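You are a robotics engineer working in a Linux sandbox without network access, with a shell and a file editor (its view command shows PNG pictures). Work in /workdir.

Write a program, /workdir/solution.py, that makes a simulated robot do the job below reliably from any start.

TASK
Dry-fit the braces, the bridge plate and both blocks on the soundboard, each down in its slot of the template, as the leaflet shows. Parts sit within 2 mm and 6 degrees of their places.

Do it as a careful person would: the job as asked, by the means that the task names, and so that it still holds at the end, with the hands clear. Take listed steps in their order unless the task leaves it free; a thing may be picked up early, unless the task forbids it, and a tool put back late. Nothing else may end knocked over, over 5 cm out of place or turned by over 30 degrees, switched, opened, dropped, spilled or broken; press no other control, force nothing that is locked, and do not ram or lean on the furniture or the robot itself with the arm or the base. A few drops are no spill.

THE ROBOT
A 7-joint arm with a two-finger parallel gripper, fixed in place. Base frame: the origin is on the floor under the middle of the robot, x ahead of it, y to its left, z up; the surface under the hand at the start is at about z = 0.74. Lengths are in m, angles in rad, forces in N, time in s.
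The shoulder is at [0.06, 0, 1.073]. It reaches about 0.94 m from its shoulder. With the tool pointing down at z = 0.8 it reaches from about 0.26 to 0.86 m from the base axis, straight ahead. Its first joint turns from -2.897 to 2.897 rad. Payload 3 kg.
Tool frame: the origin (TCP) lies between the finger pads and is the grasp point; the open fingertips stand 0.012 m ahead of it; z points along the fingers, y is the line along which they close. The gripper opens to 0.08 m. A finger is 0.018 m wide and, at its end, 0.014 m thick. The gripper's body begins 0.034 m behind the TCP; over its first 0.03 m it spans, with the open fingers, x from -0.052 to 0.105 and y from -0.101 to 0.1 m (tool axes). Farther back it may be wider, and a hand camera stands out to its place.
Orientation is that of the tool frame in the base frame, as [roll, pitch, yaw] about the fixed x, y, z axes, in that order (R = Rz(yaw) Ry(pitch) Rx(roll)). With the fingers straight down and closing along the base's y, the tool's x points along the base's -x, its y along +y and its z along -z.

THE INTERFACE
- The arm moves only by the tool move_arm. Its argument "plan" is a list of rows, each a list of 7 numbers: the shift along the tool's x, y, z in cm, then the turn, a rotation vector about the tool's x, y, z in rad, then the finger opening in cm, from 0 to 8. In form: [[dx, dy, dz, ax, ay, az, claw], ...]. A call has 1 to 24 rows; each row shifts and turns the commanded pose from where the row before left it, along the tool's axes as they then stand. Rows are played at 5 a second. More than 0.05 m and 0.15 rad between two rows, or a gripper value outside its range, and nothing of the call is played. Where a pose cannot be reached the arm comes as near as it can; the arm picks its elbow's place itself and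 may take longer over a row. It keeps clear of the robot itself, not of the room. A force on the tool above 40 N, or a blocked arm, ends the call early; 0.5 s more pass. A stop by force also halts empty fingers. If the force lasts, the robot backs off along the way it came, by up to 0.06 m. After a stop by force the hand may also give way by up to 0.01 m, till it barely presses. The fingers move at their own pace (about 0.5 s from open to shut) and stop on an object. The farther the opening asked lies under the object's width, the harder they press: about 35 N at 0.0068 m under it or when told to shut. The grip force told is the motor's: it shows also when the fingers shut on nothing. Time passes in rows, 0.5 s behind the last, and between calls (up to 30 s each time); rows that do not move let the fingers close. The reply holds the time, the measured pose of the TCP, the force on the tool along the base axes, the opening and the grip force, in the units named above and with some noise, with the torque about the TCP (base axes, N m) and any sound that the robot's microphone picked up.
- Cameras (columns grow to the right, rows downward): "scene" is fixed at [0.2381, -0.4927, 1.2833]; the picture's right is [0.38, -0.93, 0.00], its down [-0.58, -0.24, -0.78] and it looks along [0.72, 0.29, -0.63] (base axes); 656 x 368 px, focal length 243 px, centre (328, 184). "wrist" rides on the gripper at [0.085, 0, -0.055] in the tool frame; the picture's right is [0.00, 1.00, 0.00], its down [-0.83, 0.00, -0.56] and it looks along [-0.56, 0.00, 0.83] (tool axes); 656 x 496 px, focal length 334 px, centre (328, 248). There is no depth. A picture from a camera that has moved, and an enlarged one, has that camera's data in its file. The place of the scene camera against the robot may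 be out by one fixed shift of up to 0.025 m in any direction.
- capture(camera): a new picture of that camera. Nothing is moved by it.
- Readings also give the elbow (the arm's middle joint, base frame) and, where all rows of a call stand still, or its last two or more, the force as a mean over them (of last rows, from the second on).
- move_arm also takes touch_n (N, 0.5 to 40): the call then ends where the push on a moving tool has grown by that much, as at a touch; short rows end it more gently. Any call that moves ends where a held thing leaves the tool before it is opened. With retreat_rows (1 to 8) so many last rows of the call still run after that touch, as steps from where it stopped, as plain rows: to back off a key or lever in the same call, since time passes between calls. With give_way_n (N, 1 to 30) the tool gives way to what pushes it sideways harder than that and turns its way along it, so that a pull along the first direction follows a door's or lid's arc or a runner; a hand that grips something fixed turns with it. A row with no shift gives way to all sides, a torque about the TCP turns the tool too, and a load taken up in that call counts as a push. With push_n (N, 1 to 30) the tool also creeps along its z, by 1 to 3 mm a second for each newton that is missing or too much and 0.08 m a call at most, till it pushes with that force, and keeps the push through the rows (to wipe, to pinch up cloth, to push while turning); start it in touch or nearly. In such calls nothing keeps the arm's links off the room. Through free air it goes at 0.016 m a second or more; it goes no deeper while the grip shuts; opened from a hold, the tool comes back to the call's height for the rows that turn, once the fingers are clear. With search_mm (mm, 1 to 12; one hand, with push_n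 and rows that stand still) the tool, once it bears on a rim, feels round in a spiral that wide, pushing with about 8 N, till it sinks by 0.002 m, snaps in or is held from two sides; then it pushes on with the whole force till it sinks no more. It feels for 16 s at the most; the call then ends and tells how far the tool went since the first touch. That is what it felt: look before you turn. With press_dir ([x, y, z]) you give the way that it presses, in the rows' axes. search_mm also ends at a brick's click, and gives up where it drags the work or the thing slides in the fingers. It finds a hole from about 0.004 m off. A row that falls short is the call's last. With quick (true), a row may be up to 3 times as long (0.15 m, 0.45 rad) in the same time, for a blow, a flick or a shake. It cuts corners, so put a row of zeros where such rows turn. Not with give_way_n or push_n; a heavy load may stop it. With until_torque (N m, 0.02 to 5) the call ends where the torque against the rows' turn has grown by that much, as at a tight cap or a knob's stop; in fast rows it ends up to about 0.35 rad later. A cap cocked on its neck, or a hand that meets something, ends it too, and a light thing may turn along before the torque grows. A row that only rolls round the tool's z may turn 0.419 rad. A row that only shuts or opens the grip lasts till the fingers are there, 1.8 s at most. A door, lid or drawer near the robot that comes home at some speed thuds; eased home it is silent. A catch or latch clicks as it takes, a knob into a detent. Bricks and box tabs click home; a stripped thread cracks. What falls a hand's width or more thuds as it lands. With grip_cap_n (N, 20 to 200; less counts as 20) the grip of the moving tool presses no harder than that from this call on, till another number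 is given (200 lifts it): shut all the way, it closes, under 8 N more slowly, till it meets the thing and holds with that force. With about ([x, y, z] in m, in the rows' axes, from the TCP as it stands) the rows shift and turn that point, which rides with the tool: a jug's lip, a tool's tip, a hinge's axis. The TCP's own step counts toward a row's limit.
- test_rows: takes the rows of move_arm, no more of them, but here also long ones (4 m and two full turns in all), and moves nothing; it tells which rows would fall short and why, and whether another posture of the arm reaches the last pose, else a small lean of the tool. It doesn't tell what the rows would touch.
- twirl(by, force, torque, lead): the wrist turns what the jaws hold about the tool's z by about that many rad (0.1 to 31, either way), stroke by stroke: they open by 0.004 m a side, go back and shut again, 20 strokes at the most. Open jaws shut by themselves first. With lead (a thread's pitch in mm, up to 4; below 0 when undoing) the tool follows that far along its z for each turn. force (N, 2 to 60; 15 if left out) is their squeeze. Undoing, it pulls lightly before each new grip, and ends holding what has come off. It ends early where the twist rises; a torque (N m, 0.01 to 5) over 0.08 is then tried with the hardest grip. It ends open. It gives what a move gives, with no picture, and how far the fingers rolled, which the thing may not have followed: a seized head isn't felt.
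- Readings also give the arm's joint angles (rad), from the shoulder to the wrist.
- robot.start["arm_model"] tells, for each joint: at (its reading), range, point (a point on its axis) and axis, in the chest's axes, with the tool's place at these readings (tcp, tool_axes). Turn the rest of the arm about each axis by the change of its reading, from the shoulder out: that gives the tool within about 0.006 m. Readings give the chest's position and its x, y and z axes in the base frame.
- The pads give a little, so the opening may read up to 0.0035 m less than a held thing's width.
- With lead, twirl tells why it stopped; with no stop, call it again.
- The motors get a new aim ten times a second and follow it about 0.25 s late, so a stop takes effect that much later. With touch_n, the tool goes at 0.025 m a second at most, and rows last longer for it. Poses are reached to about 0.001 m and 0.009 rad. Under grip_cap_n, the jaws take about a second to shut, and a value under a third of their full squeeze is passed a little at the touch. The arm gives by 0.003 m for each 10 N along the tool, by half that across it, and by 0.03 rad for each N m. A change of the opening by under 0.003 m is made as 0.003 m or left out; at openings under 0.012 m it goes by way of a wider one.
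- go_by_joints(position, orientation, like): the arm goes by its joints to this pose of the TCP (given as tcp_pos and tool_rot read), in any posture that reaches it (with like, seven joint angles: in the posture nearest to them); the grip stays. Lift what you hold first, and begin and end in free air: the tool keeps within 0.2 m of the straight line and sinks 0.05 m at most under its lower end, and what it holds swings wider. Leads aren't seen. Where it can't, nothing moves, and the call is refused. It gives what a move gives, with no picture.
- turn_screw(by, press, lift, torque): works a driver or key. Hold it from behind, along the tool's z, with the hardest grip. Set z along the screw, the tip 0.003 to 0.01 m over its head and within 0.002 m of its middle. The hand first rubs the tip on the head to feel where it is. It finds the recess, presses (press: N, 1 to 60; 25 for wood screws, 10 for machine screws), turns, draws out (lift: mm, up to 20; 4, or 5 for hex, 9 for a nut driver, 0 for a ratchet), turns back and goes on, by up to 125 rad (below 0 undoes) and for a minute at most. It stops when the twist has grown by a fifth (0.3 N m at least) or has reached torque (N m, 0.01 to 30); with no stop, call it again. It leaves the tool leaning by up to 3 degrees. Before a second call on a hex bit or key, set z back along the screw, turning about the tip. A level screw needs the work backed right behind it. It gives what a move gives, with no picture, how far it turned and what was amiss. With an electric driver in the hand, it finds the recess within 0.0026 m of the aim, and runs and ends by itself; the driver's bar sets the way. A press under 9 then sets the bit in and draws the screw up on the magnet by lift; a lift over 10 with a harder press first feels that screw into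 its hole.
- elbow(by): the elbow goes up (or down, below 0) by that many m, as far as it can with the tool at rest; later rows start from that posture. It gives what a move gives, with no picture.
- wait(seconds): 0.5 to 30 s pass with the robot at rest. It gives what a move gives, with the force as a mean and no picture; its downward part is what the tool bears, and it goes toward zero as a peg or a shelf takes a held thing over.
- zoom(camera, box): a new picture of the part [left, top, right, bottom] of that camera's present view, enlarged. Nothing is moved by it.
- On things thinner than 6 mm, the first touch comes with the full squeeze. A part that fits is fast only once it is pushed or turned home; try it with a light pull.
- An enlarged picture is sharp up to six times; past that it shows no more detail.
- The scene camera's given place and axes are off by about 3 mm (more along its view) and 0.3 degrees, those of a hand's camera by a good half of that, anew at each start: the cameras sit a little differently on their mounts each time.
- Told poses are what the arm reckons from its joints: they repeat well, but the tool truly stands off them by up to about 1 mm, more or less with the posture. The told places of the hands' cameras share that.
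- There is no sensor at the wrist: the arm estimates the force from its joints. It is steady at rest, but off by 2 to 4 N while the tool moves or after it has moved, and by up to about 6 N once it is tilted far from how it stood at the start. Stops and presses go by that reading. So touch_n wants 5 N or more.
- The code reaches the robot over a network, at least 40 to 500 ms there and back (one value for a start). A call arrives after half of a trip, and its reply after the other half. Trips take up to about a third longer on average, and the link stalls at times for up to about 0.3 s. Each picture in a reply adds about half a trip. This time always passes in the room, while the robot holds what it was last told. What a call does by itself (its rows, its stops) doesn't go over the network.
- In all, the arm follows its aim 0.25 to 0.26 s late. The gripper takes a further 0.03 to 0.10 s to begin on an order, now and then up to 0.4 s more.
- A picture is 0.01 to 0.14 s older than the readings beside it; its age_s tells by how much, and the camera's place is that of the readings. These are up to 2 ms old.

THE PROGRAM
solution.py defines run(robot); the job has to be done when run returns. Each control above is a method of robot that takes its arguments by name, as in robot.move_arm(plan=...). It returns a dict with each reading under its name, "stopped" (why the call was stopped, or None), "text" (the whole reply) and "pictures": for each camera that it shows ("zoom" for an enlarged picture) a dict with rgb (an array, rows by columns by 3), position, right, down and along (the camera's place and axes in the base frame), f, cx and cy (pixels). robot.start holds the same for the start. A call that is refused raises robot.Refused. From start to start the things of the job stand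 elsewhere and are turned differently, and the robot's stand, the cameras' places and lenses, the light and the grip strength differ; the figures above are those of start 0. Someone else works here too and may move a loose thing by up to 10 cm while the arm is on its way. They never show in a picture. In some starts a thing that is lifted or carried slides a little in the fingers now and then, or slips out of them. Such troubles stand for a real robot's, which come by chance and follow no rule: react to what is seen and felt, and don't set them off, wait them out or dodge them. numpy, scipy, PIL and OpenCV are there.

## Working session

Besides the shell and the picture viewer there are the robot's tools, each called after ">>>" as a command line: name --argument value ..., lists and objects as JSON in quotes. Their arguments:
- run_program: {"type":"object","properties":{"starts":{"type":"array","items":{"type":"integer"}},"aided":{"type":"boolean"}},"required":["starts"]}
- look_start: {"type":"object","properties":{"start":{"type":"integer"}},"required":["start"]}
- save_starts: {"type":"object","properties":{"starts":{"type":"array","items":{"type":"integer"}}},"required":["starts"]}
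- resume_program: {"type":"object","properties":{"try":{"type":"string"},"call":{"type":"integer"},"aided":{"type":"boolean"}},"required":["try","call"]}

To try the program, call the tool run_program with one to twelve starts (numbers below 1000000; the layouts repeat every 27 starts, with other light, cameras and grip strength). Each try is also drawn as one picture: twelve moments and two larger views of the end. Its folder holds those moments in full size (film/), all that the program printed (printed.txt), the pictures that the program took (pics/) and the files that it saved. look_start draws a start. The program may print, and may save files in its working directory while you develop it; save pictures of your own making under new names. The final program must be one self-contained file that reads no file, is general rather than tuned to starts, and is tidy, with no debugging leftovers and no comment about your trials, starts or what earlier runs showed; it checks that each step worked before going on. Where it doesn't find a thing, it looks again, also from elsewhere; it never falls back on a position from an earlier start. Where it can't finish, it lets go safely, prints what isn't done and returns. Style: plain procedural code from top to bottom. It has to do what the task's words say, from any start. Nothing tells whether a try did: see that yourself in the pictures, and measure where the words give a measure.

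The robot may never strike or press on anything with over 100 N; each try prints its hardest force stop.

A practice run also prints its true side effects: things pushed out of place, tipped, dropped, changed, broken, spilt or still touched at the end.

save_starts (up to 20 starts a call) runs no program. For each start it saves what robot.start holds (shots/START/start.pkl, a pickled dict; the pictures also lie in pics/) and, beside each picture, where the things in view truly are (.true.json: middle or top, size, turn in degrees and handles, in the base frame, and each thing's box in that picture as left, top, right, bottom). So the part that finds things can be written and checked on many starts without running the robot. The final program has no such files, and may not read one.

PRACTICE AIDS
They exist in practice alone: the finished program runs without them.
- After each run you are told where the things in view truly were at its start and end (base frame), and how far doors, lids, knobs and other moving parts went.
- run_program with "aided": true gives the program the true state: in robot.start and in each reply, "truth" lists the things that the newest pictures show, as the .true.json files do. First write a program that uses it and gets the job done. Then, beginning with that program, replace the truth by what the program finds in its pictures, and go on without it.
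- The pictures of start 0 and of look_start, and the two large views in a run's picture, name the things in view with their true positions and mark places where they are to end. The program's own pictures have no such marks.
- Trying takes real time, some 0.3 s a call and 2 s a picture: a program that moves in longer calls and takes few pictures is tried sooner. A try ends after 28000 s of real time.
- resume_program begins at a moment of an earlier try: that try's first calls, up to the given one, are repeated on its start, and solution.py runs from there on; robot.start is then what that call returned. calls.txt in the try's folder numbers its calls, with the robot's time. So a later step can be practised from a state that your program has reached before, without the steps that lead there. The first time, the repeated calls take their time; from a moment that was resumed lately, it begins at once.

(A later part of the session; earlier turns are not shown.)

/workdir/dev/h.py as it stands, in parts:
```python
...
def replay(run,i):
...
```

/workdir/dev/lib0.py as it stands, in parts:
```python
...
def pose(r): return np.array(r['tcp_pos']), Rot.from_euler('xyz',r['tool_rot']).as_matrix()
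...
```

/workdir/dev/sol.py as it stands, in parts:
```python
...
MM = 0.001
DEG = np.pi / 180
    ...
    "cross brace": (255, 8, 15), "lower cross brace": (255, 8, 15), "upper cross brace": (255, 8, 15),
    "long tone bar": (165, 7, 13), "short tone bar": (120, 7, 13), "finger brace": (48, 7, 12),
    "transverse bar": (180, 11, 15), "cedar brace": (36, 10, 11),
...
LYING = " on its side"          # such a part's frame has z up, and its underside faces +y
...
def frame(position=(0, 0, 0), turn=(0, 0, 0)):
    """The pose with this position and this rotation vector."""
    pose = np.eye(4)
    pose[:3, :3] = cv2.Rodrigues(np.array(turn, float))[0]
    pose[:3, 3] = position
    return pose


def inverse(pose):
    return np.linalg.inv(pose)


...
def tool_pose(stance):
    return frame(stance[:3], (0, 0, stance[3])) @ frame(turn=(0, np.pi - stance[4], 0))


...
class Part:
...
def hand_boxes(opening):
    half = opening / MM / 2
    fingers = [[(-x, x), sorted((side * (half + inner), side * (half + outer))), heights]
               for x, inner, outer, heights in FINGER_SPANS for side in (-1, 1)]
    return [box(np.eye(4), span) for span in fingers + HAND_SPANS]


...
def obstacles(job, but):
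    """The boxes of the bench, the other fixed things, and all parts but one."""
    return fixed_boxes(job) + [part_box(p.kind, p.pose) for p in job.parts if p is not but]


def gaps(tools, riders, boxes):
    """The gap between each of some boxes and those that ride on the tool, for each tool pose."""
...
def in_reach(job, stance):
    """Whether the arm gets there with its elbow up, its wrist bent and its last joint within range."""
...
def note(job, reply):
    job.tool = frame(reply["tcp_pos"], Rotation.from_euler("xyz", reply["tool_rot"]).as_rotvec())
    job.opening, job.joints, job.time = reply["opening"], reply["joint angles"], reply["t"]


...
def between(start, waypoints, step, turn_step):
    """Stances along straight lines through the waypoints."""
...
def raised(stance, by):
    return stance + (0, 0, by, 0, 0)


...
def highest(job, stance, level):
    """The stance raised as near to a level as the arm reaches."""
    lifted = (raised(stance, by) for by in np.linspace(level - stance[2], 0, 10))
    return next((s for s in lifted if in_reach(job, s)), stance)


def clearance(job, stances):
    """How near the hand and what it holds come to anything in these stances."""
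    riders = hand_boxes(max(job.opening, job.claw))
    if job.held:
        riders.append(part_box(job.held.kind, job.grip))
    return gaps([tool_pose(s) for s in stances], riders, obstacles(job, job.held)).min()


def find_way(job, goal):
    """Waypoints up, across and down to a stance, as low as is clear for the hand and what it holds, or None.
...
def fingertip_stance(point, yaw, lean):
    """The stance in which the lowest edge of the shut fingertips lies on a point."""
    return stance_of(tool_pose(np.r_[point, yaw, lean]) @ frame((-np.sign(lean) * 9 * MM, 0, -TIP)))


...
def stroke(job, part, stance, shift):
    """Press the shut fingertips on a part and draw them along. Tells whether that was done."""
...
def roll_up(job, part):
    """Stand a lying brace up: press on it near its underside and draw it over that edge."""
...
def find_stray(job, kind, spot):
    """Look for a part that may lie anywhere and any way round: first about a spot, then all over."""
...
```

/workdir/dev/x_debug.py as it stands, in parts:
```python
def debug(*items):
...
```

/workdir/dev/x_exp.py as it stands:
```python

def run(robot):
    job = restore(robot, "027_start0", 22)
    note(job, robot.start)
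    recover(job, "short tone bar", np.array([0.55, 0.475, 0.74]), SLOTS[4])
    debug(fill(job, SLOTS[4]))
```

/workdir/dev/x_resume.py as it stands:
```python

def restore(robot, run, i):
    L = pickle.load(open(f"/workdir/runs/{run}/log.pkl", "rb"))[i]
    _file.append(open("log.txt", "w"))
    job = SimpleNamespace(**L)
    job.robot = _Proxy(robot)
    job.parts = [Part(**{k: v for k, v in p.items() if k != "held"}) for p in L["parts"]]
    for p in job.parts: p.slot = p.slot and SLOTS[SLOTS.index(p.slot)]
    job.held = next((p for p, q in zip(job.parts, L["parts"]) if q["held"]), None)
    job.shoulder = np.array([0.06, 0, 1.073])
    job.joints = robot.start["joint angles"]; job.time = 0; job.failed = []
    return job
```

```bash
cd /workdir; cat src/c_pic.py src/d_board.py src/d_parts.py; cat dev/h.py dev/build.py dev/last.sh; ls runs | tail -20
```

```text
# ---------------------------------------------------------------- pictures

def develop(job, shot):
    """A wrist picture with its corrected camera, its colours and the pixels that the fingers leave free."""
    told = frame(shot["position"])
    left, _, right = np.linalg.svd(np.column_stack([shot["right"], shot["down"], shot["along"]]))
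    told[:3, :3] = left @ right
    rgb = shot["rgb"].astype(np.float32) * job.white
    light = cv2.GaussianBlur(rgb.sum(2), (0, 0), 0.8) + 20
    pic = SimpleNamespace(told=told, camera=told @ job.mount, f=shot["f"], centre=np.array([shot["cx"], shot["cy"]]),
                          rgb=rgb, light=light, chroma=(rgb[..., 0] - rgb[..., 2]) / light, tool=job.tool)
    half = job.opening / MM / 2
    fingers = [apply(job.tool, np.array([(x, side * (half + y), z) for x, y, z in piece]) * MM)
               for side in (-1, 1) for piece in FINGER_SHAPE]
    pic.free = ~cover(pic, fingers, 3)
    return pic


def snap(job):
    return develop(job, job.robot.capture(camera="wrist")["pictures"]["wrist"])


def project(pic, points):
    local = apply(inverse(pic.camera), points)
    return local[..., :2] / np.maximum(local[..., 2:], 5 * MM) * pic.f + pic.centre


def cast(pic, points, height):
    """Where the camera's rays through these points meet a level plane."""
    eye = pic.camera[:3, 3]
    rays = points - eye
    return eye + rays * (height - eye[2]) / np.minimum(rays[..., 2:], -MM)


def sample(image, pixels):
    """The image's values at these pixel places; 0 outside of it."""
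    at = np.clip(pixels, -9, 9999).astype(np.float32).reshape(len(pixels), -1, 2) - 0.5
    values = cv2.remap(image.astype(np.float32, copy=False), at, None, cv2.INTER_LINEAR)
    return values.reshape(pixels.shape[:-1] + image.shape[2:])


def paint(mask, outlines, grow=0):
    """Fill the convex hull of each set of pixel places, grown by some pixels."""
    for outline in outlines:
        hull = cv2.convexHull(np.round((np.clip(outline, -3000, 3000) - 0.5) * 8).astype(np.int32))
        cv2.fillConvexPoly(mask, hull, 1, shift=3)
        if grow:
            cv2.polylines(mask, [hull], True, 1, 2 * grow, shift=3)
    return mask


def cover(pic, bodies, grow=0):
    """The pixels that convex bodies hide."""
    return paint(np.zeros(pic.chroma.shape, np.uint8), [project(pic, b) for b in bodies], grow) > 0


def from_above(pic, image, corner, cells, cell):
    """The image as it lies on a level plane: columns along x and rows along y from a corner."""
    x, y = np.meshgrid(np.arange(cells[0]) + 0.5, np.arange(cells[1]) + 0.5)
    return sample(image, project(pic, corner + cell * np.dstack([x, y, 0 * x])))


def search_across(pic, image, points, directions, reach, order):
    """Look across model lines for the strongest fall (order 1) or dark line (order 2) of an image.

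    Gives the search directions, the offsets in pixels, and the values before, at and behind each find.
    """
    pixels = project(pic, points)
    tangent = project(pic, points + MM * directions) - pixels
    normals = tangent[:, ::-1] * (1, -1) / (np.linalg.norm(tangent, axis=1, keepdims=True) + 1e-9)
    span = np.clip(reach * pic.f / np.linalg.norm(points - pic.camera[:3, 3], axis=1), 2, 60)[:, None]
    steps = np.arange(-span.max() - 5, span.max() + 5, 0.25)
    profile = sample(image, pixels[:, None] + steps[:, None] * normals[:, None])
    response = gaussian_filter1d(profile, 4.5, axis=1, order=order) * (-1) ** order
    best = np.argmax(np.where(abs(steps) <= span, response * (1 - 0.4 * (steps / span) ** 2), -np.inf), 1)
    rows = np.arange(len(best))
    low, peak, high = (response[rows, best + k] for k in (-1, 0, 1))
    between = np.clip((low - high) / (2 * np.minimum(low - 2 * peak + high, -1e-9)), -1, 1)
    return normals, steps[best] + 0.25 * between, [profile[rows, best + k] for k in (-12, 0, 12)]


def fit_pose(pic, pose, spread, reaches, measure):
    """Move a pose till a model's lines lie on what measure(pose, reach) finds in the picture.

    spread tells how far it may be off in each of its own six freedoms. Gives the pose and the
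    remaining miss, in pixels, of each model point in view (infinite where nothing was found).
    """
    change, miss = np.zeros(6), np.zeros(0)
    for reach in reaches:
        now = pose @ frame(change[:3], change[3:])
        points, normals, offsets, found = measure(now, reach)
        if found.sum() < 4:
            return now, np.full(len(points), np.inf)
        pixels = project(pic, apply(now, points))
        slopes = np.column_stack([((project(pic, apply(now @ frame(e[:3], e[3:]), points)) - pixels) * normals).sum(1)
                                  for e in np.eye(6) * 1e-5]) / 1e-5
        step = np.zeros(6)
        for scale in np.geomspace(max(2, reach * 1500), max(0.5, reach * 300), 5):
            weights = found / (1 + ((offsets - slopes @ step) / scale) ** 2)
            step = np.linalg.solve(slopes.T * weights @ slopes + np.diag(np.power(spread, -2.0)),
                                   slopes.T * weights @ offsets - change / np.square(spread))
        change += step
        miss = np.where(found, abs(offsets - slopes @ step), np.inf)
    return pose @ frame(change[:3], change[3:]), miss


# ---------------------------------------------------------------- finding the template

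def match_soundboard(pic, around, radius, turns, cell):
    """Find the pale guitar outline near a point. Gives the board's pose and how well it matches."""
    count = int(2 * (radius + 0.26) / cell)
    corner = around - (count * cell / 2, count * cell / 2, 0)
    seen = from_above(pic, pic.free, corner, (count, count), cell) > 0.99
    light = np.log(from_above(pic, pic.rgb[..., 1], corner, (count, count), cell) + 10)
    light = (light - light[seen].mean()) * seen if seen.any() else 0 * light
    seen, size = seen.astype(np.float32), int(0.52 / cell)
    outline = np.array([(x, y, 0) for x, y in BODY] + [(-x, y, 0) for x, y in BODY[::-1]]) * MM
    best = (-1, None)
    for turn in turns:
        turned = frame((size / 2 * cell, size / 2 * cell, 0), (0, 0, turn))
        body = np.zeros((size, size), np.float32)
        cv2.fillPoly(body, [np.int32((apply(turned, outline)[:, :2] / cell - 0.5) * 8)], 1, shift=3)
        rim = cv2.dilate(body, np.ones((int(0.02 / cell) | 1,) * 2))
        hole = np.int32((apply(turned, np.r_[SOUNDHOLE[:2], 0] * MM)[:2] / cell - 0.5) * 8)
        cv2.circle(body, tuple(map(int, hole)), int(SOUNDHOLE[2] * MM / cell * 8), 0, -1, shift=3)
        n, n_body, total, total_body, squares = (
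            cv2.matchTemplate(image, kernel, cv2.TM_CCORR)
            for image, kernel in ((seen, rim), (seen, body), (light, rim), (light, body), (light ** 2, rim)))
        n = np.maximum(n, 1)
        variances = (squares - total ** 2 / n) * (n_body - n_body ** 2 / n)
        score = (total_body - total * n_body / n) / np.sqrt(np.maximum(variances, 1)) * (n > 0.45 * rim.sum())
        _, value, _, at = cv2.minMaxLoc(score)
        if value > best[0]:
            best = (value, frame(corner + cell * np.array([*at, 0])) @ turned)
    return best[::-1]


def fit_template(pic, board, hidden, spread, reaches):
    """Fit the template's dark lines. Gives the board's pose and how many line points agree with it."""
    light = np.log(pic.rgb[..., 0] + 10)
    pixels = project(pic, apply(board, LINE_POINTS))
    view = sample(pic.free & ~hidden, pixels[:, None] + [(-6, -6), (6, 6), (0, 0)]).min(1) > 0.99
    points, directions = LINE_POINTS[view], LINE_DIRECTIONS[view]
    if len(points) < 20:
        return board, 0

    def measure(pose, reach):
        normals, offsets, (before, line, behind) = search_across(
            pic, light, apply(pose, points), directions @ pose[:3, :3].T, reach, 2)
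        return points, normals, offsets, np.minimum(before, behind) - line > 0.04

    pose, miss = fit_pose(pic, board, spread, reaches, measure)
    return pose, int((miss < 0.7).sum())


# ---------------------------------------------------------------- finding the parts

@dataclass(eq=False)
class Part:
    kind: str
    pose: np.ndarray
    slot: tuple = None      # the slot that it sits in
    seen: object = None     # the last picture that showed it
    stray: bool = False     # whether it rests on anything else than the flat bench


def body(part):
    return apply(part.pose, corners(part.kind))


def outline_points(pic, kind, pose):
    """Points along a part's outline in the picture and the outline's directions, in the part's frame."""
    shape = corners(kind)
    pixels = project(pic, apply(pose, shape))
    hull = cv2.convexHull(pixels.astype(np.float32), returnPoints=False).ravel()
    points, directions = [], []
    for a, b in zip(hull, np.roll(hull, -1)):
        edge = shape[b] - shape[a]
        count = int(min(np.linalg.norm(pixels[b] - pixels[a]) / 2.5, np.linalg.norm(edge) / MM, 40) + 0.7)
        points += [shape[a] + (k + 0.5) / count * edge for k in range(count)]
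        directions += [edge / np.linalg.norm(edge)] * count
    return np.reshape(points, (-1, 3)), np.reshape(directions, (-1, 3))


def wood_edges(pic, points, directions, reach):
    """Where the wood ends across these outline points: the normals, the offsets, and whether it ends there at all."""
    normals, offsets, (inside, _, outside) = search_across(pic, pic.chroma, points, directions, reach, 1)
    # Colour bleeds into shadows, so the edge is set where the wood's share of the light is half.
    at = project(pic, points)[:, None] + (offsets[:, None] + np.arange(-3, 3.1, 0.5))[..., None] * normals[:, None]
    wood = (sample(pic.chroma, at) - outside[:, None]) * sample(pic.light, at)
    offsets += np.clip(wood / np.maximum(wood[:, :1], 1), 0, 1).sum(1) / 2 - 3.25
    return normals, offsets, (inside - outside > 0.04) & (inside > 0.08)


def fit_part(pic, kind, pose, hidden, spread, reaches, lowest=-1):
    """Fit a part's outline, from a lowest height up, to the edges of the wood's colour.

    Gives the pose, the share of the outline that is in view, and the share of that which agrees.
    """
    clear = cv2.erode((pic.free & ~hidden).astype(np.float32), np.ones((3, 3)), borderValue=0)
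    share = [0.0]

    def measure(now, reach):
        points, directions = outline_points(pic, kind, now)
        view = points[:, 2] > lowest
        if view.any():
            view &= sample(clear, project(pic, apply(now, points))) > 0.99
        if not view.any():
            return points[view], None, None, view[view]
        share[0] = view.mean()
        return points[view], *wood_edges(pic, apply(now, points[view]), directions[view] @ now[:3, :3].T, reach)

    pose, miss = fit_pose(pic, pose, spread, reaches, measure)
    allowed = 1.2 + 0.4 * MM * pic.f / np.linalg.norm(pose[:3, 3] - pic.camera[:3, 3])
    return pose, share[0], (miss < allowed).mean() if len(miss) else 0.0


def wood_patches(job, pic, hidden, red, level, strength, join):
    """The patches of red or of pale wood as they lie on a level, seen from above.

    Gives the patches as masks of a grid, the grid's cells that are in view and its corner.
    """
    r, g, b = cv2.split(cv2.GaussianBlur(pic.rgb, (0, 0), 1))
    hue = (r - g) / np.maximum(r - b, 1)
    low, high = (0.56, 0.88) if red else (0.2, 0.56)
    rows, columns = np.indices(hidden.shape)
    rays = np.dstack([columns - pic.centre[0], rows - pic.centre[1], 0 * rows + pic.f]) @ pic.camera[:3, :3].T
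    steep = rays[..., 2] < -0.5 * np.linalg.norm(rays, axis=2)
    corner, cells = apply(job.board, (0, 0, level)) - (0.38, 0.55, 0), (int(0.72 / CELL), int(1.15 / CELL))
    seen = from_above(pic, pic.free & steep & ~hidden, corner, cells, CELL) > 0.99
    wood = seen & (from_above(pic, (pic.chroma > strength) & (hue > low) & (hue < high), corner, cells, CELL) > 0.5)
    count, labels = cv2.connectedComponents(cv2.dilate(np.uint8(wood), np.ones((join, join))))
    large = np.flatnonzero(np.bincount(labels[wood], minlength=count) > 80)
    return [wood & (labels == label) for label in large], seen, corner


def patch_middle(patch, corner):
    return corner + CELL * np.r_[np.argwhere(patch).mean(0)[::-1], 0]


def best_matches(pic, patch, seen, corner, kinds, plate_lift, least_length):
    """The kinds and poses whose outlines cover most of a patch of wood and least else, seen from above."""
    cells = np.argwhere(patch)[:, ::-1]
    low, high = np.maximum(cells.min(0) - 25, 0), cells.max(0) + 26
    window = np.s_[low[1]:high[1], low[0]:high[0]]
    worth = np.where(patch[window], 1, -1.0 * seen[window]).astype(np.float32)
    middle = patch_middle(patch, corner)
    best = {}
    for kind in kinds:
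        length, shape, plate = SIZES[kind][0] * MM, corners(kind), kind == "bridge plate"
        foot = corner[2] + plate_lift * plate
        waist = foot + SIZES[kind][2] * MM / 2
        for yaw in np.arange(0, 2 * np.pi if plate or LYING in kind else np.pi, 5 * MM / length):
            if np.ptp(cells @ [np.cos(yaw), np.sin(yaw)]) * CELL < least_length * length:
                continue
            pose = frame((*cast(pic, middle, waist)[:2], foot), (0, 0, yaw))
            outline = cast(pic, apply(pose, shape), corner[2])[:, :2]
            width, height = np.int32(np.ptp(outline, axis=0) / CELL) + 1
            if height > worth.shape[0] or width > worth.shape[1]:
                continue
            mask = paint(np.zeros((height, width), np.float32), [(outline - outline.min(0)) / CELL])
            _, score, _, at = cv2.minMaxLoc(cv2.matchTemplate(worth, mask, cv2.TM_CCORR))
            key = kind, LYING in kind and yaw >= np.pi
            if score > max(best.get(key, [0])[0], 0.3 * mask.sum()):
                shift = corner[:2] + (low + at) * CELL - outline.min(0)
                pose[:2, 3] = cast(pic, middle + (*shift, 0), waist)[:2]
                best[key] = (score, kind, pose)
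    ranked = sorted(best.values(), key=lambda b: -b[0])
    return [b[1:] for b in ranked if b[0] > 0.75 * ranked[0][0]]


def end_signs(pic, kind, pose, hidden):
    """For both ends of a part: 1 if the wood ends there, -1 if it doesn't, 0 if that can't be seen."""
    length, _, height = np.array(SIZES[kind]) * MM
    side = 10 * MM * (kind == "bridge plate")
    spots = np.array([[(end * (length / 2 + past), side, min(height, 4 * MM)) for past in (-6 * MM, 6 * MM)]
                      for end in (-1, 1)])
    pixels = project(pic, apply(pose, spots))
    seen = sample(pic.free & ~hidden, pixels).min(1) > 0.99
    inside, beyond = sample(pic.chroma, pixels).T
    beyond *= ~(sample(cover(pic, [apply(pose, corners(kind))], 2), pixels[:, 1]) > 0)
    return seen * np.where(inside > beyond + 0.04, 1, -1)


def explained(job, pic, *more):
    """The pixels of the known parts, of the leaflet, of the plate's rest and of some more bodies."""
    bodies = [body(p) for p in job.parts if p is not job.held] + [apply(job.board, span_corners(LEAFLET_PLACE))]
    if job.riser is not None:
        bodies.append(apply(job.riser, span_corners(RISER_SPAN)))
    return cover(pic, bodies + list(more), 2)


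def find_new_parts(job, pic):
    """Explain the wood on the bench that no known part accounts for."""
    hidden = explained(job, pic, apply(job.board, span_corners(BOARD_SPAN)))
    for kinds in (RED_WOOD, PALE_WOOD):
        patches, seen, corner = wood_patches(job, pic, hidden, kinds is RED_WOOD, -BOARD, 0.09, 3)
        for patch in patches:
            for _ in range(4):
                lift = RISER * (job.riser is None)
                guesses = best_matches(pic, patch, seen, corner, kinds, lift, 0.75) if patch.sum() > 80 else []
                if not guesses:
                    break
                fits = [(kind, *fit_part(pic, kind, pose, hidden, RESTING, [6 * MM, 4 * MM, 2 * MM, 2 * MM]))
                        for kind, pose in guesses]
                kind, pose, share, agree = max(fits, key=lambda f: f[3] + 0.1 * (f is fits[0]))
                outline = cover(pic, [apply(pose, corners(kind))], 2)
                patch &= from_above(pic, outline, corner, seen.shape[::-1], CELL) == 0
                whole = share > 0.8 if "block" in kind else end_signs(pic, kind, pose, hidden).min() > 0
                if whole and share > 0.6 and agree > 0.7:
                    job.parts.append(Part(kind, pose, seen=pic))
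                    hidden |= outline


def over_board(job, point):
    low, high = np.array(BOARD_SPAN).T * MM
    return bool(np.all(abs(apply(inverse(job.board), point) - (low + high) / 2)[:2] < (high - low)[:2] / 2))


def stray_patches(job, pic, kind, near):
    """The unexplained patches of a part's colour, on the bench or on the template, the nearest first."""
    red, found = kind in RED_WOOD, []
    for level in (-BOARD, TEMPLATE):
        patches, seen, corner = wood_patches(job, pic, explained(job, pic), red, level, 0.2 if red else 0.14, 15)
        found += [(patch_middle(p, corner), p, seen, corner) for p in patches
                  if over_board(job, patch_middle(p, corner)) == (level > 0)]
    return sorted(found, key=lambda f: np.linalg.norm(f[0][:2] - near[:2]))


def fit_stray(job, pic, kind, near):
    """The part of this kind next to a place, however it lies, and how well its outline agrees."""
    best = (None, 0)
    for middle, *patch in stray_patches(job, pic, kind, near)[:1]:
        plate, hidden = kind == "bridge plate", explained(job, pic)
        for lift in (0, RISER) if plate and job.riser is None else (0,):
            for guess, pose in best_matches(pic, *patch, [kind] if plate else [kind, kind + LYING], lift, 0.5):
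                for spread, doubt in ((RESTING, 0), (FALLEN, 0.15)):
                    fit, share, agree = fit_part(pic, guess, pose, hidden, spread, [8 * MM, 4 * MM, 2 * MM, MM])
                    fit[2, 3] += max(0, pose[2, 3] - apply(fit, corners(guess))[:, 2].min())
                    debug("  stray", guess, lift, inverse(job.board) @ fit, share, agree)
                    if share > 0.4 and agree - doubt > best[1]:
                        clear = spread is RESTING and agree > 0.75 and not over_board(job, middle)
                        best = (Part(guess, fit, seen=pic, stray=not clear), agree - doubt)
    return best


def update_parts(job, pic):
    """Check the loose parts that a picture shows well, forget those that are gone and add new ones."""
    for part in [p for p in job.parts if not (p.slot or p.stray)]:
        ray = part.pose[:3, 3] - pic.camera[:3, 3]
        if ray[2] > -0.4 * np.linalg.norm(ray) or apply(inverse(pic.camera), body(part))[:, 2].min() < 15 * MM:
            continue
        others = [body(p) for p in job.parts if p is not part]
        hidden = cover(pic, [apply(job.board, span_corners(BOARD_SPAN))] + others, 2)
        pose, share, agree = fit_part(pic, part.kind, part.pose, hidden, RESTING, [4 * MM, 2 * MM, 1.5 * MM])
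        if share < 0.35:
            continue
        if agree < 0.55 or ("block" not in part.kind and end_signs(pic, part.kind, pose, hidden).min() < 0):
            job.parts.remove(part)
        elif agree > 0.7:
            part.pose, part.seen = pose, pic
    find_new_parts(job, pic)


def notch_side(pic, part):
    """A cross brace's kind and the end (1 or -1) that its notch lies toward, or None if that isn't clear."""
    _, width, height = np.array(SIZES[part.kind]) * MM
    near = np.sign(apply(inverse(part.pose), pic.camera[:3, 3])[1]) * width / 2
    colour, left = pic.rgb[..., 0] - pic.rgb[..., 2], {}
    for kind, y, z in (("lower cross brace", -near, 0.72 * height), ("upper cross brace", near, 0.25 * height)):
        for end in (1, -1):
            spots = [(end * NOTCH_AT + x * MM, y, z) for x in (-1.5, 0, 1.5, -14, -10, 10, 14)]
            values = sample(colour, project(pic, apply(part.pose, spots)))
            left[kind, end] = values[:3].mean() / max(np.median(values[3:]), 1)
    first, second = sorted(left, key=left.get)[:2]
    return first if left[first] < 0.55 and left[second] > left[first] + 0.25 else None
from sol import *
import pickle,time,json,glob
from PIL import Image
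np.set_printoptions(precision=1,suppress=True,linewidth=200)
def truth(s):
    T=[]
    for f in glob.glob(f'/workdir/shots/{s%27}/pics/*.true.json')+glob.glob(f'/workdir/runs/01[12]_start{s%27}/pics/*.true.json'):
        for t in json.load(open(f))['things']:
            m=np.array(t['centre'])
            if not any(np.linalg.norm(m-u[1])<0.005 for u in T): T.append((t['name'],m,t['yaw']))
    return T
def draw(pic,parts,k=1):
    im=cv2.resize(np.clip(pic.rgb,0,255).astype(np.uint8),None,fx=k,fy=k,interpolation=cv2.INTER_CUBIC)
    for p in parts:
        uv=project(pic,body(p))*k-0.5; h=cv2.convexHull(np.int32(np.clip(uv,-3000,3000)*8))
        cv2.polylines(im,[h],True,(0,255,255),1,cv2.LINE_AA,3)
        cv2.putText(im,p.kind[:6],tuple(np.int32(np.clip(uv.mean(0),-99,3000)+(8,-8))),0,0.35,(255,0,255),1)
    return im
def mont(ims,cols,f='/workdir/pics/m.png'):
    ims=list(ims)
    while len(ims)%cols: ims.append(ims[0]*0)
    Image.fromarray(np.vstack([np.hstack(ims[i:i+cols]) for i in range(0,len(ims),cols)])).save(f)
def replay(run,i):
    run=glob.glob(f'/workdir/runs/{run}')[0]
    L=pickle.load(open(run+'/log.pkl','rb'))[i]
    for f in sorted(glob.glob(run+'/pics/*_wrist.json'))[1:][i:]:
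        shot=json.load(open(f))
        if np.linalg.norm(np.array(shot['position'])-L['told'][:3,3])<1.5e-4: break
    shot['rgb']=np.array(Image.open(f.replace('.json','.png')).convert('RGB'))
    job=SimpleNamespace(**L); job.parts=[Part(**{k:v for k,v in p.items() if k!='held'}) for p in L['parts']]
    job.held=next((p for p,q in zip(job.parts,L['parts']) if q['held']),None); job.shoulder=np.array([0.06,0,1.073])
    return job,develop(job,shot)
import glob,sys
src=''.join(open(f).read() for f in sorted(glob.glob('/workdir/src/[a-y]_*.py')))
open('/workdir/dev/sol.py','w').write(src+open('/workdir/dev/x_debug.py').read())
if len(sys.argv)>1:
    extra=''.join(open(f).read() for f in sys.argv[1:] if f!='-')
    open('/workdir/solution.py','w').write(src+extra)
print(len(src.splitlines()),'lines')
d=$(ls -d /workdir/runs/* | tail -1); echo $d
grep -v '  stray\|^board' $d/log.txt | sed 's/ q=\[[^]]*\] e=\[[^]]*\]//; s/stopped in row//; s/  */ /g' | cut -c1-${1:-150} | sed 's/^ pic /p/' | head -${2:-60}
022_start1
022_start13
022_start20
022_start4
022_start9
023_start20
024_start4
025_start1
026_start1
027_start0
027_start1
027_start13
027_start20
027_start4
027_start9
028_start9
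029_start9
030_start13
031_start0
032_start0
```

```bash
cd /workdir; python3 dev/build.py; cd dev; cat > a.py <<'EOF'
from h import *
import sol
job,pic=replay('027_start0',22); job.failed=[]
part=Part('short tone bar',job.board@frame((-0.1146,0.5598,-0.021),(0,0,151.7*DEG))); job.parts.append(part)
print(job.stance*[1000,1000,1000,57.3,57.3], job.held, job.claw, job.opening)
goal=np.array([.597,.448,.773,90*DEG,0])
print(in_reach(job,goal), in_reach(job,job.stance), clearance(job,[job.stance]), clearance(job,[raised(job.stance,.1)]), clearance(job,[goal]))
job.claw=0
for rise, radius in product((0, 15, 30, 50, 80, 120, 170), (None, 0.68, 0.58)):
        level = max(job.stance[2], goal[2]) + rise * MM
        way = [highest(job, end, level) for end in (job.stance, goal)]
        if radius:
            middle = (job.stance + goal)[:2]
            way[1:1] = [np.r_[middle * radius / np.linalg.norm(middle), level, end[3], 0] for end in way]
        stances = between(way[0], way[1:], 20 * MM, 0.1)
        g=gaps([tool_pose(s) for s in stances], hand_boxes(max(job.opening,job.claw)), obstacles(job,None))
        print(rise,radius,''.join('01'[int(in_reach(job,s))] for s in stances), g.min()*1000, np.unravel_index(g.argmin(),g.shape), [w[2] for w in way])
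EOF
python3 a.py; cd ..; dev/last.sh 200 60
```

```text
1407 lines
[559.9 439.8 817.2 -73.6 -34.2] None 0.08 0.0801
True True 0.023226353866487352 0.023226353866487352 0.007500000000000299
0 None 111111111111111111111111111111 -27.943038260425794 (np.int64(17), np.int64(2)) [np.float64(0.8172296455851352), np.float64(0.8172296455851352)]
0 0.68 111100111111111111111111111111111111111 2.034981257473468 (np.int64(5), np.int64(2)) [np.float64(0.8172296455851352), np.float64(0.8172296455851352), np.float64(0.8172296455851352), np.float64(0.8172296455851352)]
0 0.58 111100011111111111111111111111111111111111111 26.98591977341726 (np.int64(0), np.int64(2)) [np.float64(0.8172296455851352), np.float64(0.8172296455851352), np.float64(0.8172296455851352), np.float64(0.8172296455851352)]
15 None 111111111111111111111111111111 -27.943038260425794 (np.int64(17), np.int64(2)) [np.float64(0.8322296455851352), np.float64(0.8322296455851352)]
15 0.68 111000111111111111111111111111111111111 2.034981257473468 (np.int64(5), np.int64(2)) [np.float64(0.8322296455851352), np.float64(0.8322296455851352), np.float64(0.8322296455851352), np.float64(0.8322296455851352)]
15 0.58 111100011111111111111111111111111111111111111 26.98591977341726 (np.int64(0), np.int64(2)) [np.float64(0.8322296455851352), np.float64(0.8322296455851352), np.float64(0.8322296455851352), np.float64(0.8322296455851352)]
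30 None 111111111111111111111111111111 -27.943038260425794 (np.int64(17), np.int64(2)) [np.float64(0.8472296455851352), np.float64(0.8472296455851352)]
30 0.68 111000111111111111111111111111111111111 2.034981257473468 (np.int64(5), np.int64(2)) [np.float64(0.8472296455851352), np.float64(0.8472296455851352), np.float64(0.8472296455851352), np.float64(0.8472296455851352)]
30 0.58 111100011111111111111111111111111111111111111 26.98591977341726 (np.int64(0), np.int64(2)) [np.float64(0.8472296455851352), np.float64(0.8472296455851352), np.float64(0.8472296455851352), np.float64(0.8472296455851352)]
50 None 111111111111111111111111111111 -27.943038260425794 (np.int64(17), np.int64(2)) [np.float64(0.8672296455851353), np.float64(0.8672296455851353)]
50 0.68 111000111111111111111111111111111111111 2.034981257473468 (np.int64(5), np.int64(2)) [np.float64(0.8672296455851353), np.float64(0.8672296455851353), np.float64(0.8672296455851353), np.float64(0.8672296455851353)]
50 0.58 111100011111111111111111111111111111111111111 26.98591977341726 (np.int64(0), np.int64(2)) [np.float64(0.8672296455851353), np.float64(0.8672296455851353), np.float64(0.8672296455851353), np.float64(0.8672296455851353)]
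80 None 111111111111111111111111111111 -27.943038260425794 (np.int64(17), np.int64(2)) [np.float64(0.8972296455851352), np.float64(0.8972296455851352)]
80 0.68 111000111111111111111111111111111111111 2.034981257473468 (np.int64(5), np.int64(2)) [np.float64(0.8972296455851352), np.float64(0.8972296455851352), np.float64(0.8972296455851352), np.float64(0.8972296455851352)]
80 0.58 111000011111111111111111111111111111111111111 26.98591977341726 (np.int64(0), np.int64(2)) [np.float64(0.8972296455851352), np.float64(0.8972296455851352), np.float64(0.8972296455851352), np.float64(0.8972296455851352)]
120 None 111111111111111111111111111111 -27.943038260425794 (np.int64(17), np.int64(2)) [np.float64(0.9372296455851352), np.float64(0.9372296455851352)]
120 0.68 110000111111111111111111111111111111111 2.034981257473468 (np.int64(5), np.int64(2)) [np.float64(0.9372296455851352), np.float64(0.9372296455851352), np.float64(0.9372296455851352), np.float64(0.9372296455851352)]
120 0.58 111000011111111111111111111111111111111111111 26.98591977341726 (np.int64(0), np.int64(2)) [np.float64(0.9372296455851352), np.float64(0.9372296455851352), np.float64(0.9372296455851352), np.float64(0.9372296455851352)]
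170 None 111111111111111111111111111111 -27.943038260425794 (np.int64(17), np.int64(2)) [np.float64(0.9872296455851353), np.float64(0.9872296455851353)]
170 0.68 100000111111111111111111111111111111111 2.034981257473468 (np.int64(5), np.int64(2)) [np.float64(0.9872296455851353), np.float64(0.9872296455851353), np.float64(0.9872296455851353), np.float64(0.9872296455851353)]
170 0.58 110000011111111111111111111111111111111111111 26.98591977341726 (np.int64(0), np.int64(2)) [np.float64(0.9872296455851353), np.float64(0.9872296455851353), np.float64(0.9872296455851353), np.float64(0.9872296455851353)]
/workdir/runs/032_start0
 #1 t=301.4 move 6 -> [560.1 437.7 927. ] op=80.1 g=0 F=[ 2. 0. -1.] 
p0
 #3 t=304.1 move 6 -> [559.6 435.8 817.8] op=80.1 g=0 F=[ 2. -1. 1.] 
p1
found short tone bar [-114.5 560.1 -20.9 | -0.0 0.0 151.8] False
no plan
 #5 t=313.9 move 6 -> [559.2 436.3 927.5] op=80.1 g=0 F=[ 1. -0. -1.] 
p2
 #7 t=316.6 move 6 -> [559.9 436.1 817.8] op=80.1 g=0 F=[ 1. -2. 1.] 
p3
found short tone bar [-114.5 560.2 -20.9 | -0.0 0.0 151.8] False
no plan
 #9 t=325.8 move 6 -> [559. 436.6 927.4] op=80.1 g=0 F=[ 1. 1. -1.] 
p4
 #11 t=328.5 move 6 -> [559.4 436. 816.7] op=80.1 g=0 F=[ 1. -1. 1.] 
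p5
found short tone bar [-114.5 560.1 -20.9 | -0.0 0.0 151.8] False
no plan
 #13 t=337.0 move 6 -> [559. 436.8 926.9] op=80.1 g=0 F=[ 3. -1. -0.] 
p6
 #15 t=339.7 move 6 -> [560.1 435.6 816.7] op=80.1 g=0 F=[ 1. -1. 1.] 
p7
found short tone bar [-114.6 560.1 -20.9 | -0.0 0.0 151.7] False
no plan
 #17 t=349.0 move 6 -> [558.9 436.5 926.8] op=80.1 g=0 F=[ 2. 0. -1.] 
p8
 #19 t=351.8 move 6 -> [560.1 435.6 817.2] op=80.1 g=0 F=[ 1. -0. 0.] 
p9
found short tone bar [-114.5 559.9 -20.9 | -0.0 0.0 151.8] False
no plan
 #21 t=360.3 move 6 -> [559.7 436.8 927.4] op=80.1 g=0 F=[ 2. -1. 0.] 
p10
 #23 t=362.9 move 6 -> [559.9 436. 817.5] op=80.1 g=0 F=[ 1. -1. 0.] 
p11
found short tone bar [-114.2 560.0 -20.9 | 0.0 0.0 151.8] False
no plan
 #25 t=372.1 move 6 -> [559.6 436. 926.9] op=80.1 g=0 F=[ 1. -0. -1.] 
p12
 #27 t=374.8 move 6 -> [559.8 436.2 816.9] op=80.1 g=0 F=[ 2. -0. 0.] 
p13
found short tone bar [-114.5 560.0 -20.9 | 0.0 0.0 151.7] False
no plan
 #29 t=383.3 move 6 -> [559.7 436.3 927.3] op=80.1 g=0 F=[ 1. -1. -0.] 
p14
 #31 t=386.0 move 6 -> [560. 435.9 816.8] op=80.1 g=0 F=[ 1. -1. 0.] 
p15
found short tone bar [-114.6 560.3 -20.9 | -0.0 0.0 151.8] False
no plan
 #33 t=395.8 move 6 -> [559.7 436.9 927.5] op=80.1 g=0 F=[ 2. -0. -1.] 
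p16
 #35 t=398.6 move 6 -> [560.2 435.5 816.6] op=80.1 g=0 F=[ 3. -2. -1.] 
p17
found short tone bar [-114.6 560.3 -20.9 | -0.0 0.0 151.8] False
no plan
 #37 t=408.0 move 6 -> [559.7 437.4 927.7] op=80.1 g=0 F=[ 1. -1. -1.] 
p18
 #39 t=410.7 move 6 -> [559.9 436.1 817.6] op=80.1 g=0 F=[0. 0. 1.] 
p19
found short tone bar [-114.5 559.9 -20.9 | -0.0 0.0 151.8] False
False
```

```bash
cd /workdir; python3 - <<'EOF'
import re
p='src/e_move.py'; s=open(p).read()
old=s[s.index("    for rise, radius in product((0, 15, 30"):s.index("        stances = between(way[0], way[1:], 20 * MM, 0.1)")]
new='''    for rise, (radius, leaning) in product((0, 15, 30, 50, 80, 120, 170), [(None, 1), *product((0.68, 0.58), (0, 1))]):
        level = max(job.stance[2], goal[2]) + rise * MM
        way = [highest(job, end, level) for end in (job.stance, goal)]
        if radius:
            middle = (job.stance + goal)[:2]
            way[1:1] = [np.r_[middle * radius / np.linalg.norm(middle), level, end[3], leaning * end[4]] for end in way]
'''
s=s.replace(old,new); open(p,'w').write(s)
EOF
python3 dev/build.py dev/x_debug.py dev/x_resume.py dev/x_exp.py; cd dev; cat > a.py <<'EOF'
from h import *
import sol
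job,pic=replay('027_start0',22); job.failed=[]
part=Part('short tone bar',job.board@frame((-0.1146,0.5598,-0.021),(0,0,151.7*DEG))); job.parts.append(part)
goal=np.array([.597,.448,.773,90*DEG,0])
job.claw=0
print(np.array(find_way(job,goal))*[1000,1000,1000,57.3,57.3])
EOF
python3 a.py
```

```text
1407 lines
[[559.9 439.8 817.2 -73.6 -34.2]
 [460.1 353.1 817.2 -73.6 -34.2]
 [460.1 353.1 817.2  90.    0. ]
 [597.  448.  817.2  90.    0. ]
 [597.  448.  773.   90.    0. ]]
```

>>> resume_program --try "027_start0" --call 118 --aided true

```text
start 0: the program ran to its end; ended at 436 s after 54 calls; force stops 0; side effects: none; picture: runs/033_start0/film.png
truly, at the start (base frame, m): lower cross brace middle [0.686, 0.226, 0.748], turned -2.0 degrees; upper cross brace middle [0.714, 0.257, 0.747], turned 0.0 degrees; transverse bar middle [0.781, 0.196, 0.747], turned 1.0 degrees; long tone bar middle [0.578, 0.323, 0.746], turned 7.0 degrees; short tone bar middle [0.559, 0.387, 0.746], turned -23.0 degrees; finger brace middle [0.581, -0.326, 0.746], turned -5.0 degrees; finger brace middle [0.721, -0.358, 0.746], turned -16.0 degrees; finger brace middle [0.498, -0.336, 0.746], turned -3.0 degrees; finger brace middle [0.624, -0.375, 0.746], turned 30.0 degrees; finger brace middle [0.624, -0.481, 0.746], turned -17.0 degrees; finger brace middle [0.62, -0.442, 0.746], turned -11.0 degrees; cedar brace middle [0.501, -0.427, 0.745], turned -21.0 degrees; cedar brace middle [0.535, -0.465, 0.745], turned -22.0 degrees; cedar brace middle [0.52, -0.509, 0.745], turned 7.0 degrees; cedar brace middle [0.675, -0.554, 0.745], turned 10.0 degrees; neck block middle [0.823, -0.347, 0.774], turned -93.0 degrees
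truly, at the end (base frame, m): lower cross brace middle [0.635, -0.055, 0.768], turned -45.0 degrees; upper cross brace middle [0.696, -0.055, 0.768], turned -135.0 degrees; transverse bar middle [0.781, 0.196, 0.747], turned 1.0 degrees; long tone bar middle [0.67, 0.041, 0.767], turned 13.0 degrees; short tone bar middle [0.641, 0.069, 0.767], turned 13.0 degrees; finger brace middle [0.581, -0.326, 0.746], turned -5.0 degrees; finger brace middle [0.721, -0.358, 0.746], turned -16.0 degrees; finger brace middle [0.498, -0.336, 0.746], turned -3.0 degrees; finger brace middle [0.624, -0.375, 0.746], turned 30.0 degrees; finger brace middle [0.624, -0.481, 0.746], turned -17.0 degrees; finger brace middle [0.62, -0.442, 0.746], turned -11.0 degrees; cedar brace middle [0.501, -0.427, 0.745], turned -21.0 degrees; cedar brace middle [0.535, -0.465, 0.745], turned -22.0 degrees; cedar brace middle [0.52, -0.509, 0.745], turned 7.0 degrees; cedar brace middle [0.675, -0.554, 0.745], turned 10.0 degrees; neck block middle [0.823, -0.347, 0.774], turned -93.0 degrees
```

```bash
cd /workdir; dev/last.sh 170 90
```

```text
/workdir/runs/033_start0
 #1 t=301.4 move 6 -> [560.3 436.8 926.8] op=80.1 g=0 F=[1. 0. 0.] 
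p0
 #3 t=304.2 move 6 -> [559.5 436. 816.9] op=80.1 g=0 F=[ 2. -0. 1.] 
p1
found short tone bar [-114.5 560.1 -20.9 | 0.0 0.0 151.8] False
no plan
 #5 t=311.7 move 24 -> [460.1 352.6 817.5] op=0.0 g=27 F=[ 0. -2. -1.] 
 #6 t=314.5 move 11 -> [597. 449.4 774.1] op=0.0 g=27 F=[0. 1. 1.] 
 #7 t=317.9 move 24 {'touch_n': 6} -> [597.1 448.8 763.3] op=0.0 g=28 F=[ 0. -2. 2.] STOP 14: the force on the tool changed by as much as was asked; t 
 #8 t=323.3 move 24 -> [596.7 402.3 761. ] op=0.0 g=27 F=[-0. 2. -1.] 
 #9 t=327.3 move 17 -> [596.5 368.9 761.1] op=0.0 g=28 F=[1. 1. 0.] 
 #10 t=328.9 move 5 -> [596.5 368.3 806.2] op=0.0 g=28 F=[ 2. 0. -1.] 
 #11 t=334.5 move 24 -> [564.2 427.2 927.2] op=80.1 g=0 F=[ 2. -2. -0.] 
 #12 t=335.9 move 4 -> [559.3 436.1 927.5] op=80.1 g=0 F=[ 2. -1. -1.] 
p2
 #14 t=338.5 move 6 -> [561.1 433.8 816.8] op=80.1 g=0 F=[0. 0. 1.] 
p3
found short tone bar [-113.7 557.4 -20.9 | 0.0 0.0 150.2] False
no plan
 #16 t=345.6 move 24 -> [462.1 350.3 817.4] op=0.0 g=27 F=[ 0. -1. -1.] 
 #17 t=348.6 move 11 -> [597. 444.7 773.9] op=0.0 g=27 F=[ 0. 0. -1.] 
 #18 t=352.1 move 24 {'touch_n': 6} -> [597.7 445.3 762.8] op=0.0 g=28 F=[ 0. -2. 2.] STOP 14: the force on the tool changed by as much as was asked; t 
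 #19 t=357.5 move 24 -> [597.2 398.2 761.4] op=0.0 g=27 F=[1. 1. 0.] 
 #20 t=361.6 move 17 -> [596.9 364.2 761.7] op=0.0 g=27 F=[ 1. -1. -1.] 
 #21 t=363.2 move 5 -> [596.4 364.5 805.9] op=0.0 g=28 F=[ 1. -1. -2.] 
 #22 t=368.7 move 24 -> [564.6 424.4 927.6] op=79.4 g=0 F=[ 0. -0. -0.] 
 #23 t=370.2 move 4 -> [559.8 433.5 928. ] op=79.4 g=0 F=[ 1. -1. 1.] 
p4
 #25 t=372.8 move 6 -> [560.2 423.5 817.5] op=79.4 g=0 F=[ 1. -0. 0.] 
p5
found short tone bar [-113.7 547.2 -20.9 | -0.0 0.0 148.7] False
plan short tone bar [-44.9 0.0 16.9 | 173.0 -0.0 49.6] 17.01 False
 #27 t=376.7 move 8 -> [586.7 438.3 812. ] op=15.4 g=0 F=[ 1. -1. 0.] 
p6
 #29 t=379.9 move 4 {'touch_n': 8} -> [587.6 438.6 777.6] op=15.4 g=0 F=[ 3. -1. 0.] 
 #30 t=382.5 move 10 {'touch_n': 8} -> [588.4 438.5 757.2] op=15.4 g=0 F=[ 1. -1. 1.] 
 #31 t=383.5 move 1 -> [588.3 438.5 757.3] op=5.6 g=35 F=[ 1. -1. 1.] 
 #32 t=384.9 move 4 -> [588.2 438.6 782.4] op=5.6 g=36 F=[ 2. 0. -0.] 
 #33 t=388.5 move 5 -> [575.6 362.4 772.6] op=5.6 g=35 F=[-0. -0. 0.] 
 #34 t=393.2 move 24 {'touch_n': 8} -> [576.2 362.6 757.2] op=5.6 g=36 F=[ 1. -0. -0.] STOP 20: the force on the tool changed by as much as was asked; t 
 #35 t=394.0 move 1 -> [574.1 363. 758. ] op=5.6 g=34 F=[ 1. -1. -1.] 
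 #36 t=395.3 move 1 -> [574.2 362.9 758.1] op=11.5 g=0 F=[ 1. -1. -1.] 
 #37 t=397.0 move 5 -> [574.6 362.9 803.3] op=11.5 g=0 F=[ 2. 1. -3.] 
plan short tone bar [-0.0 0.0 16.8 | 0.0 180.0 0.0] 0.34 True
 #38 t=403.0 move 24 -> [545.7 391.6 811.7] op=14.7 g=0 F=[ 1. -0. 1.] 
 #39 t=404.2 move 3 -> [542.9 394.8 812.3] op=14.7 g=0 F=[0. 0. 0.] 
p7
 #41 t=407.5 move 4 {'touch_n': 8} -> [540.8 394.8 776.5] op=14.7 g=0 F=[1. 0. 1.] 
 #42 t=410.1 move 10 {'touch_n': 8} -> [541.3 395.3 757.4] op=14.7 g=0 F=[ 1. -0. 0.] 
 #43 t=411.1 move 1 -> [541.3 395.2 757.5] op=5.9 g=34 F=[ 1. -0. 0.] 
 #44 t=412.5 move 4 -> [540.4 394.4 781.7] op=5.9 g=35 F=[ 0. -1. -2.] 
 #45 t=415.6 move 12 -> [639.9 69. 798.4] op=5.9 g=35 F=[-1. -1. -1.] 
p8
held [-0.3 -1.0 0.0 | -0.0 -0.0 0.0] 0.63 1.00 [1 1]
 #47 t=417.1 move 3 -> [640.3 68.7 795.3] op=5.9 g=35 F=[-1. -1. -2.] 
 #48 t=421.3 move 18 {'touch_n': 8} -> [639.9 68.1 777.9] op=5.9 g=35 F=[-1. -0. 5.] 
 #49 t=422.1 move 1 -> [639.6 68.2 778.7] op=5.9 g=35 F=[-0. -1. 1.] 
down [0.8 -0.1 0.4 | 0.1 -0.1 0.1]
 #50 t=428.8 move 3 {'push_n': 12, 'search_mm': 3} -> [639.3 68. 777.8] op=5.9 g=35 F=[ 0. -0. 0.] STOP 3: it sank and bears again, or is held from two sides; the c 
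STOP<3: it sank and bears again, or is held from t>
feel [-1.1 -0.3 -0.5]
 #51 t=430.1 move 1 -> [639.3 68.1 777.8] op=12.9 g=0 F=[ 0. -0. -0.] 
 #52 t=431.7 move 5 -> [639.5 67.9 822.5] op=12.9 g=0 F=[ 0. -1. -3.] 
 #53 t=435.5 move 16 -> [648.5 35.8 869.6] op=80.1 g=0 F=[ 1. -1. 0.] 
p9
seated short T(shor [-1 0] z0/0 t0) [0.5 0.3 0.0 | 0.0 -0.0 0.1] 0.62 0.68 1.00
True
```

```bash
cd /workdir; cat > dev/x_exp.py <<'EOF'

def run(robot):
    job = restore(robot, "027_start0", 22)
    note(job, robot.start)
    spot = np.array([0.55, 0.475, 0.74])
    part = find_stray(job, "short tone bar", spot); job.parts.append(part)
    debug("found", part.kind, inverse(job.board) @ part.pose, part.stray)
    for trial in range(4):
        along = part.pose[:3, 0] * -np.sign(part.pose[1, 0])
        across = np.cross(along, (0, 0, 1)); across *= -np.sign(across[1])
        if trial < 2:
            point = part.pose[:3, 3] + along * 0.02 + (0, 0, 0.013)
            debug(stroke(job, part, fingertip_stance(point, 90 * DEG, 0), np.r_[along * 0.04, 0, 0]))
        elif LYING in part.kind:
            debug(roll_up(job, part))
        else:
            point = part.pose[:3, 3] + (0, 0, 0.013)
            debug(stroke(job, part, fingertip_stance(point, 90 * DEG, 0), np.r_[across * 0.02, 0, 0]))
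        job.parts.remove(part)
        part = find_stray(job, "short tone bar", part.pose[:3, 3]); job.parts.append(part)
        debug("found", part.kind, inverse(job.board) @ part.pose, part.stray)
EOF
python3 dev/build.py dev/x_debug.py dev/x_resume.py dev/x_exp.py
```

```text
1407 lines
```

>>> resume_program --try "027_start0" --call 118 --aided true

```text
start 0: the program ran to its end; ended at 422 s after 44 calls; force stops 0; side effects: none; picture: runs/034_start0/film.png
truly, at the start (base frame, m): lower cross brace middle [0.686, 0.226, 0.748], turned -2.0 degrees; upper cross brace middle [0.714, 0.257, 0.747], turned 0.0 degrees; transverse bar middle [0.781, 0.196, 0.747], turned 1.0 degrees; long tone bar middle [0.578, 0.323, 0.746], turned 7.0 degrees; short tone bar middle [0.559, 0.387, 0.746], turned -23.0 degrees; finger brace middle [0.581, -0.326, 0.746], turned -5.0 degrees; finger brace middle [0.721, -0.358, 0.746], turned -16.0 degrees; finger brace middle [0.498, -0.336, 0.746], turned -3.0 degrees; finger brace middle [0.624, -0.375, 0.746], turned 30.0 degrees; finger brace middle [0.624, -0.481, 0.746], turned -17.0 degrees; finger brace middle [0.62, -0.442, 0.746], turned -11.0 degrees; cedar brace middle [0.501, -0.427, 0.745], turned -21.0 degrees; cedar brace middle [0.535, -0.465, 0.745], turned -22.0 degrees; cedar brace middle [0.52, -0.509, 0.745], turned 7.0 degrees; cedar brace middle [0.675, -0.554, 0.745], turned 10.0 degrees; neck block middle [0.823, -0.347, 0.774], turned -93.0 degrees
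truly, at the end (base frame, m): lower cross brace middle [0.635, -0.055, 0.768], turned -45.0 degrees; upper cross brace middle [0.696, -0.055, 0.768], turned -135.0 degrees; transverse bar middle [0.781, 0.196, 0.747], turned 1.0 degrees; long tone bar middle [0.67, 0.041, 0.767], turned 13.0 degrees; short tone bar middle [0.612, 0.434, 0.743], turned -28.0 degrees; finger brace middle [0.581, -0.326, 0.746], turned -5.0 degrees; finger brace middle [0.721, -0.358, 0.746], turned -16.0 degrees; finger brace middle [0.498, -0.336, 0.746], turned -3.0 degrees; finger brace middle [0.624, -0.375, 0.746], turned 30.0 degrees; finger brace middle [0.624, -0.481, 0.746], turned -17.0 degrees; finger brace middle [0.62, -0.442, 0.746], turned -11.0 degrees; cedar brace middle [0.501, -0.427, 0.745], turned -21.0 degrees; cedar brace middle [0.535, -0.465, 0.745], turned -22.0 degrees; cedar brace middle [0.52, -0.509, 0.745], turned 7.0 degrees; cedar brace middle [0.675, -0.554, 0.745], turned 10.0 degrees; neck block middle [0.823, -0.347, 0.774], turned -93.0 degrees
```

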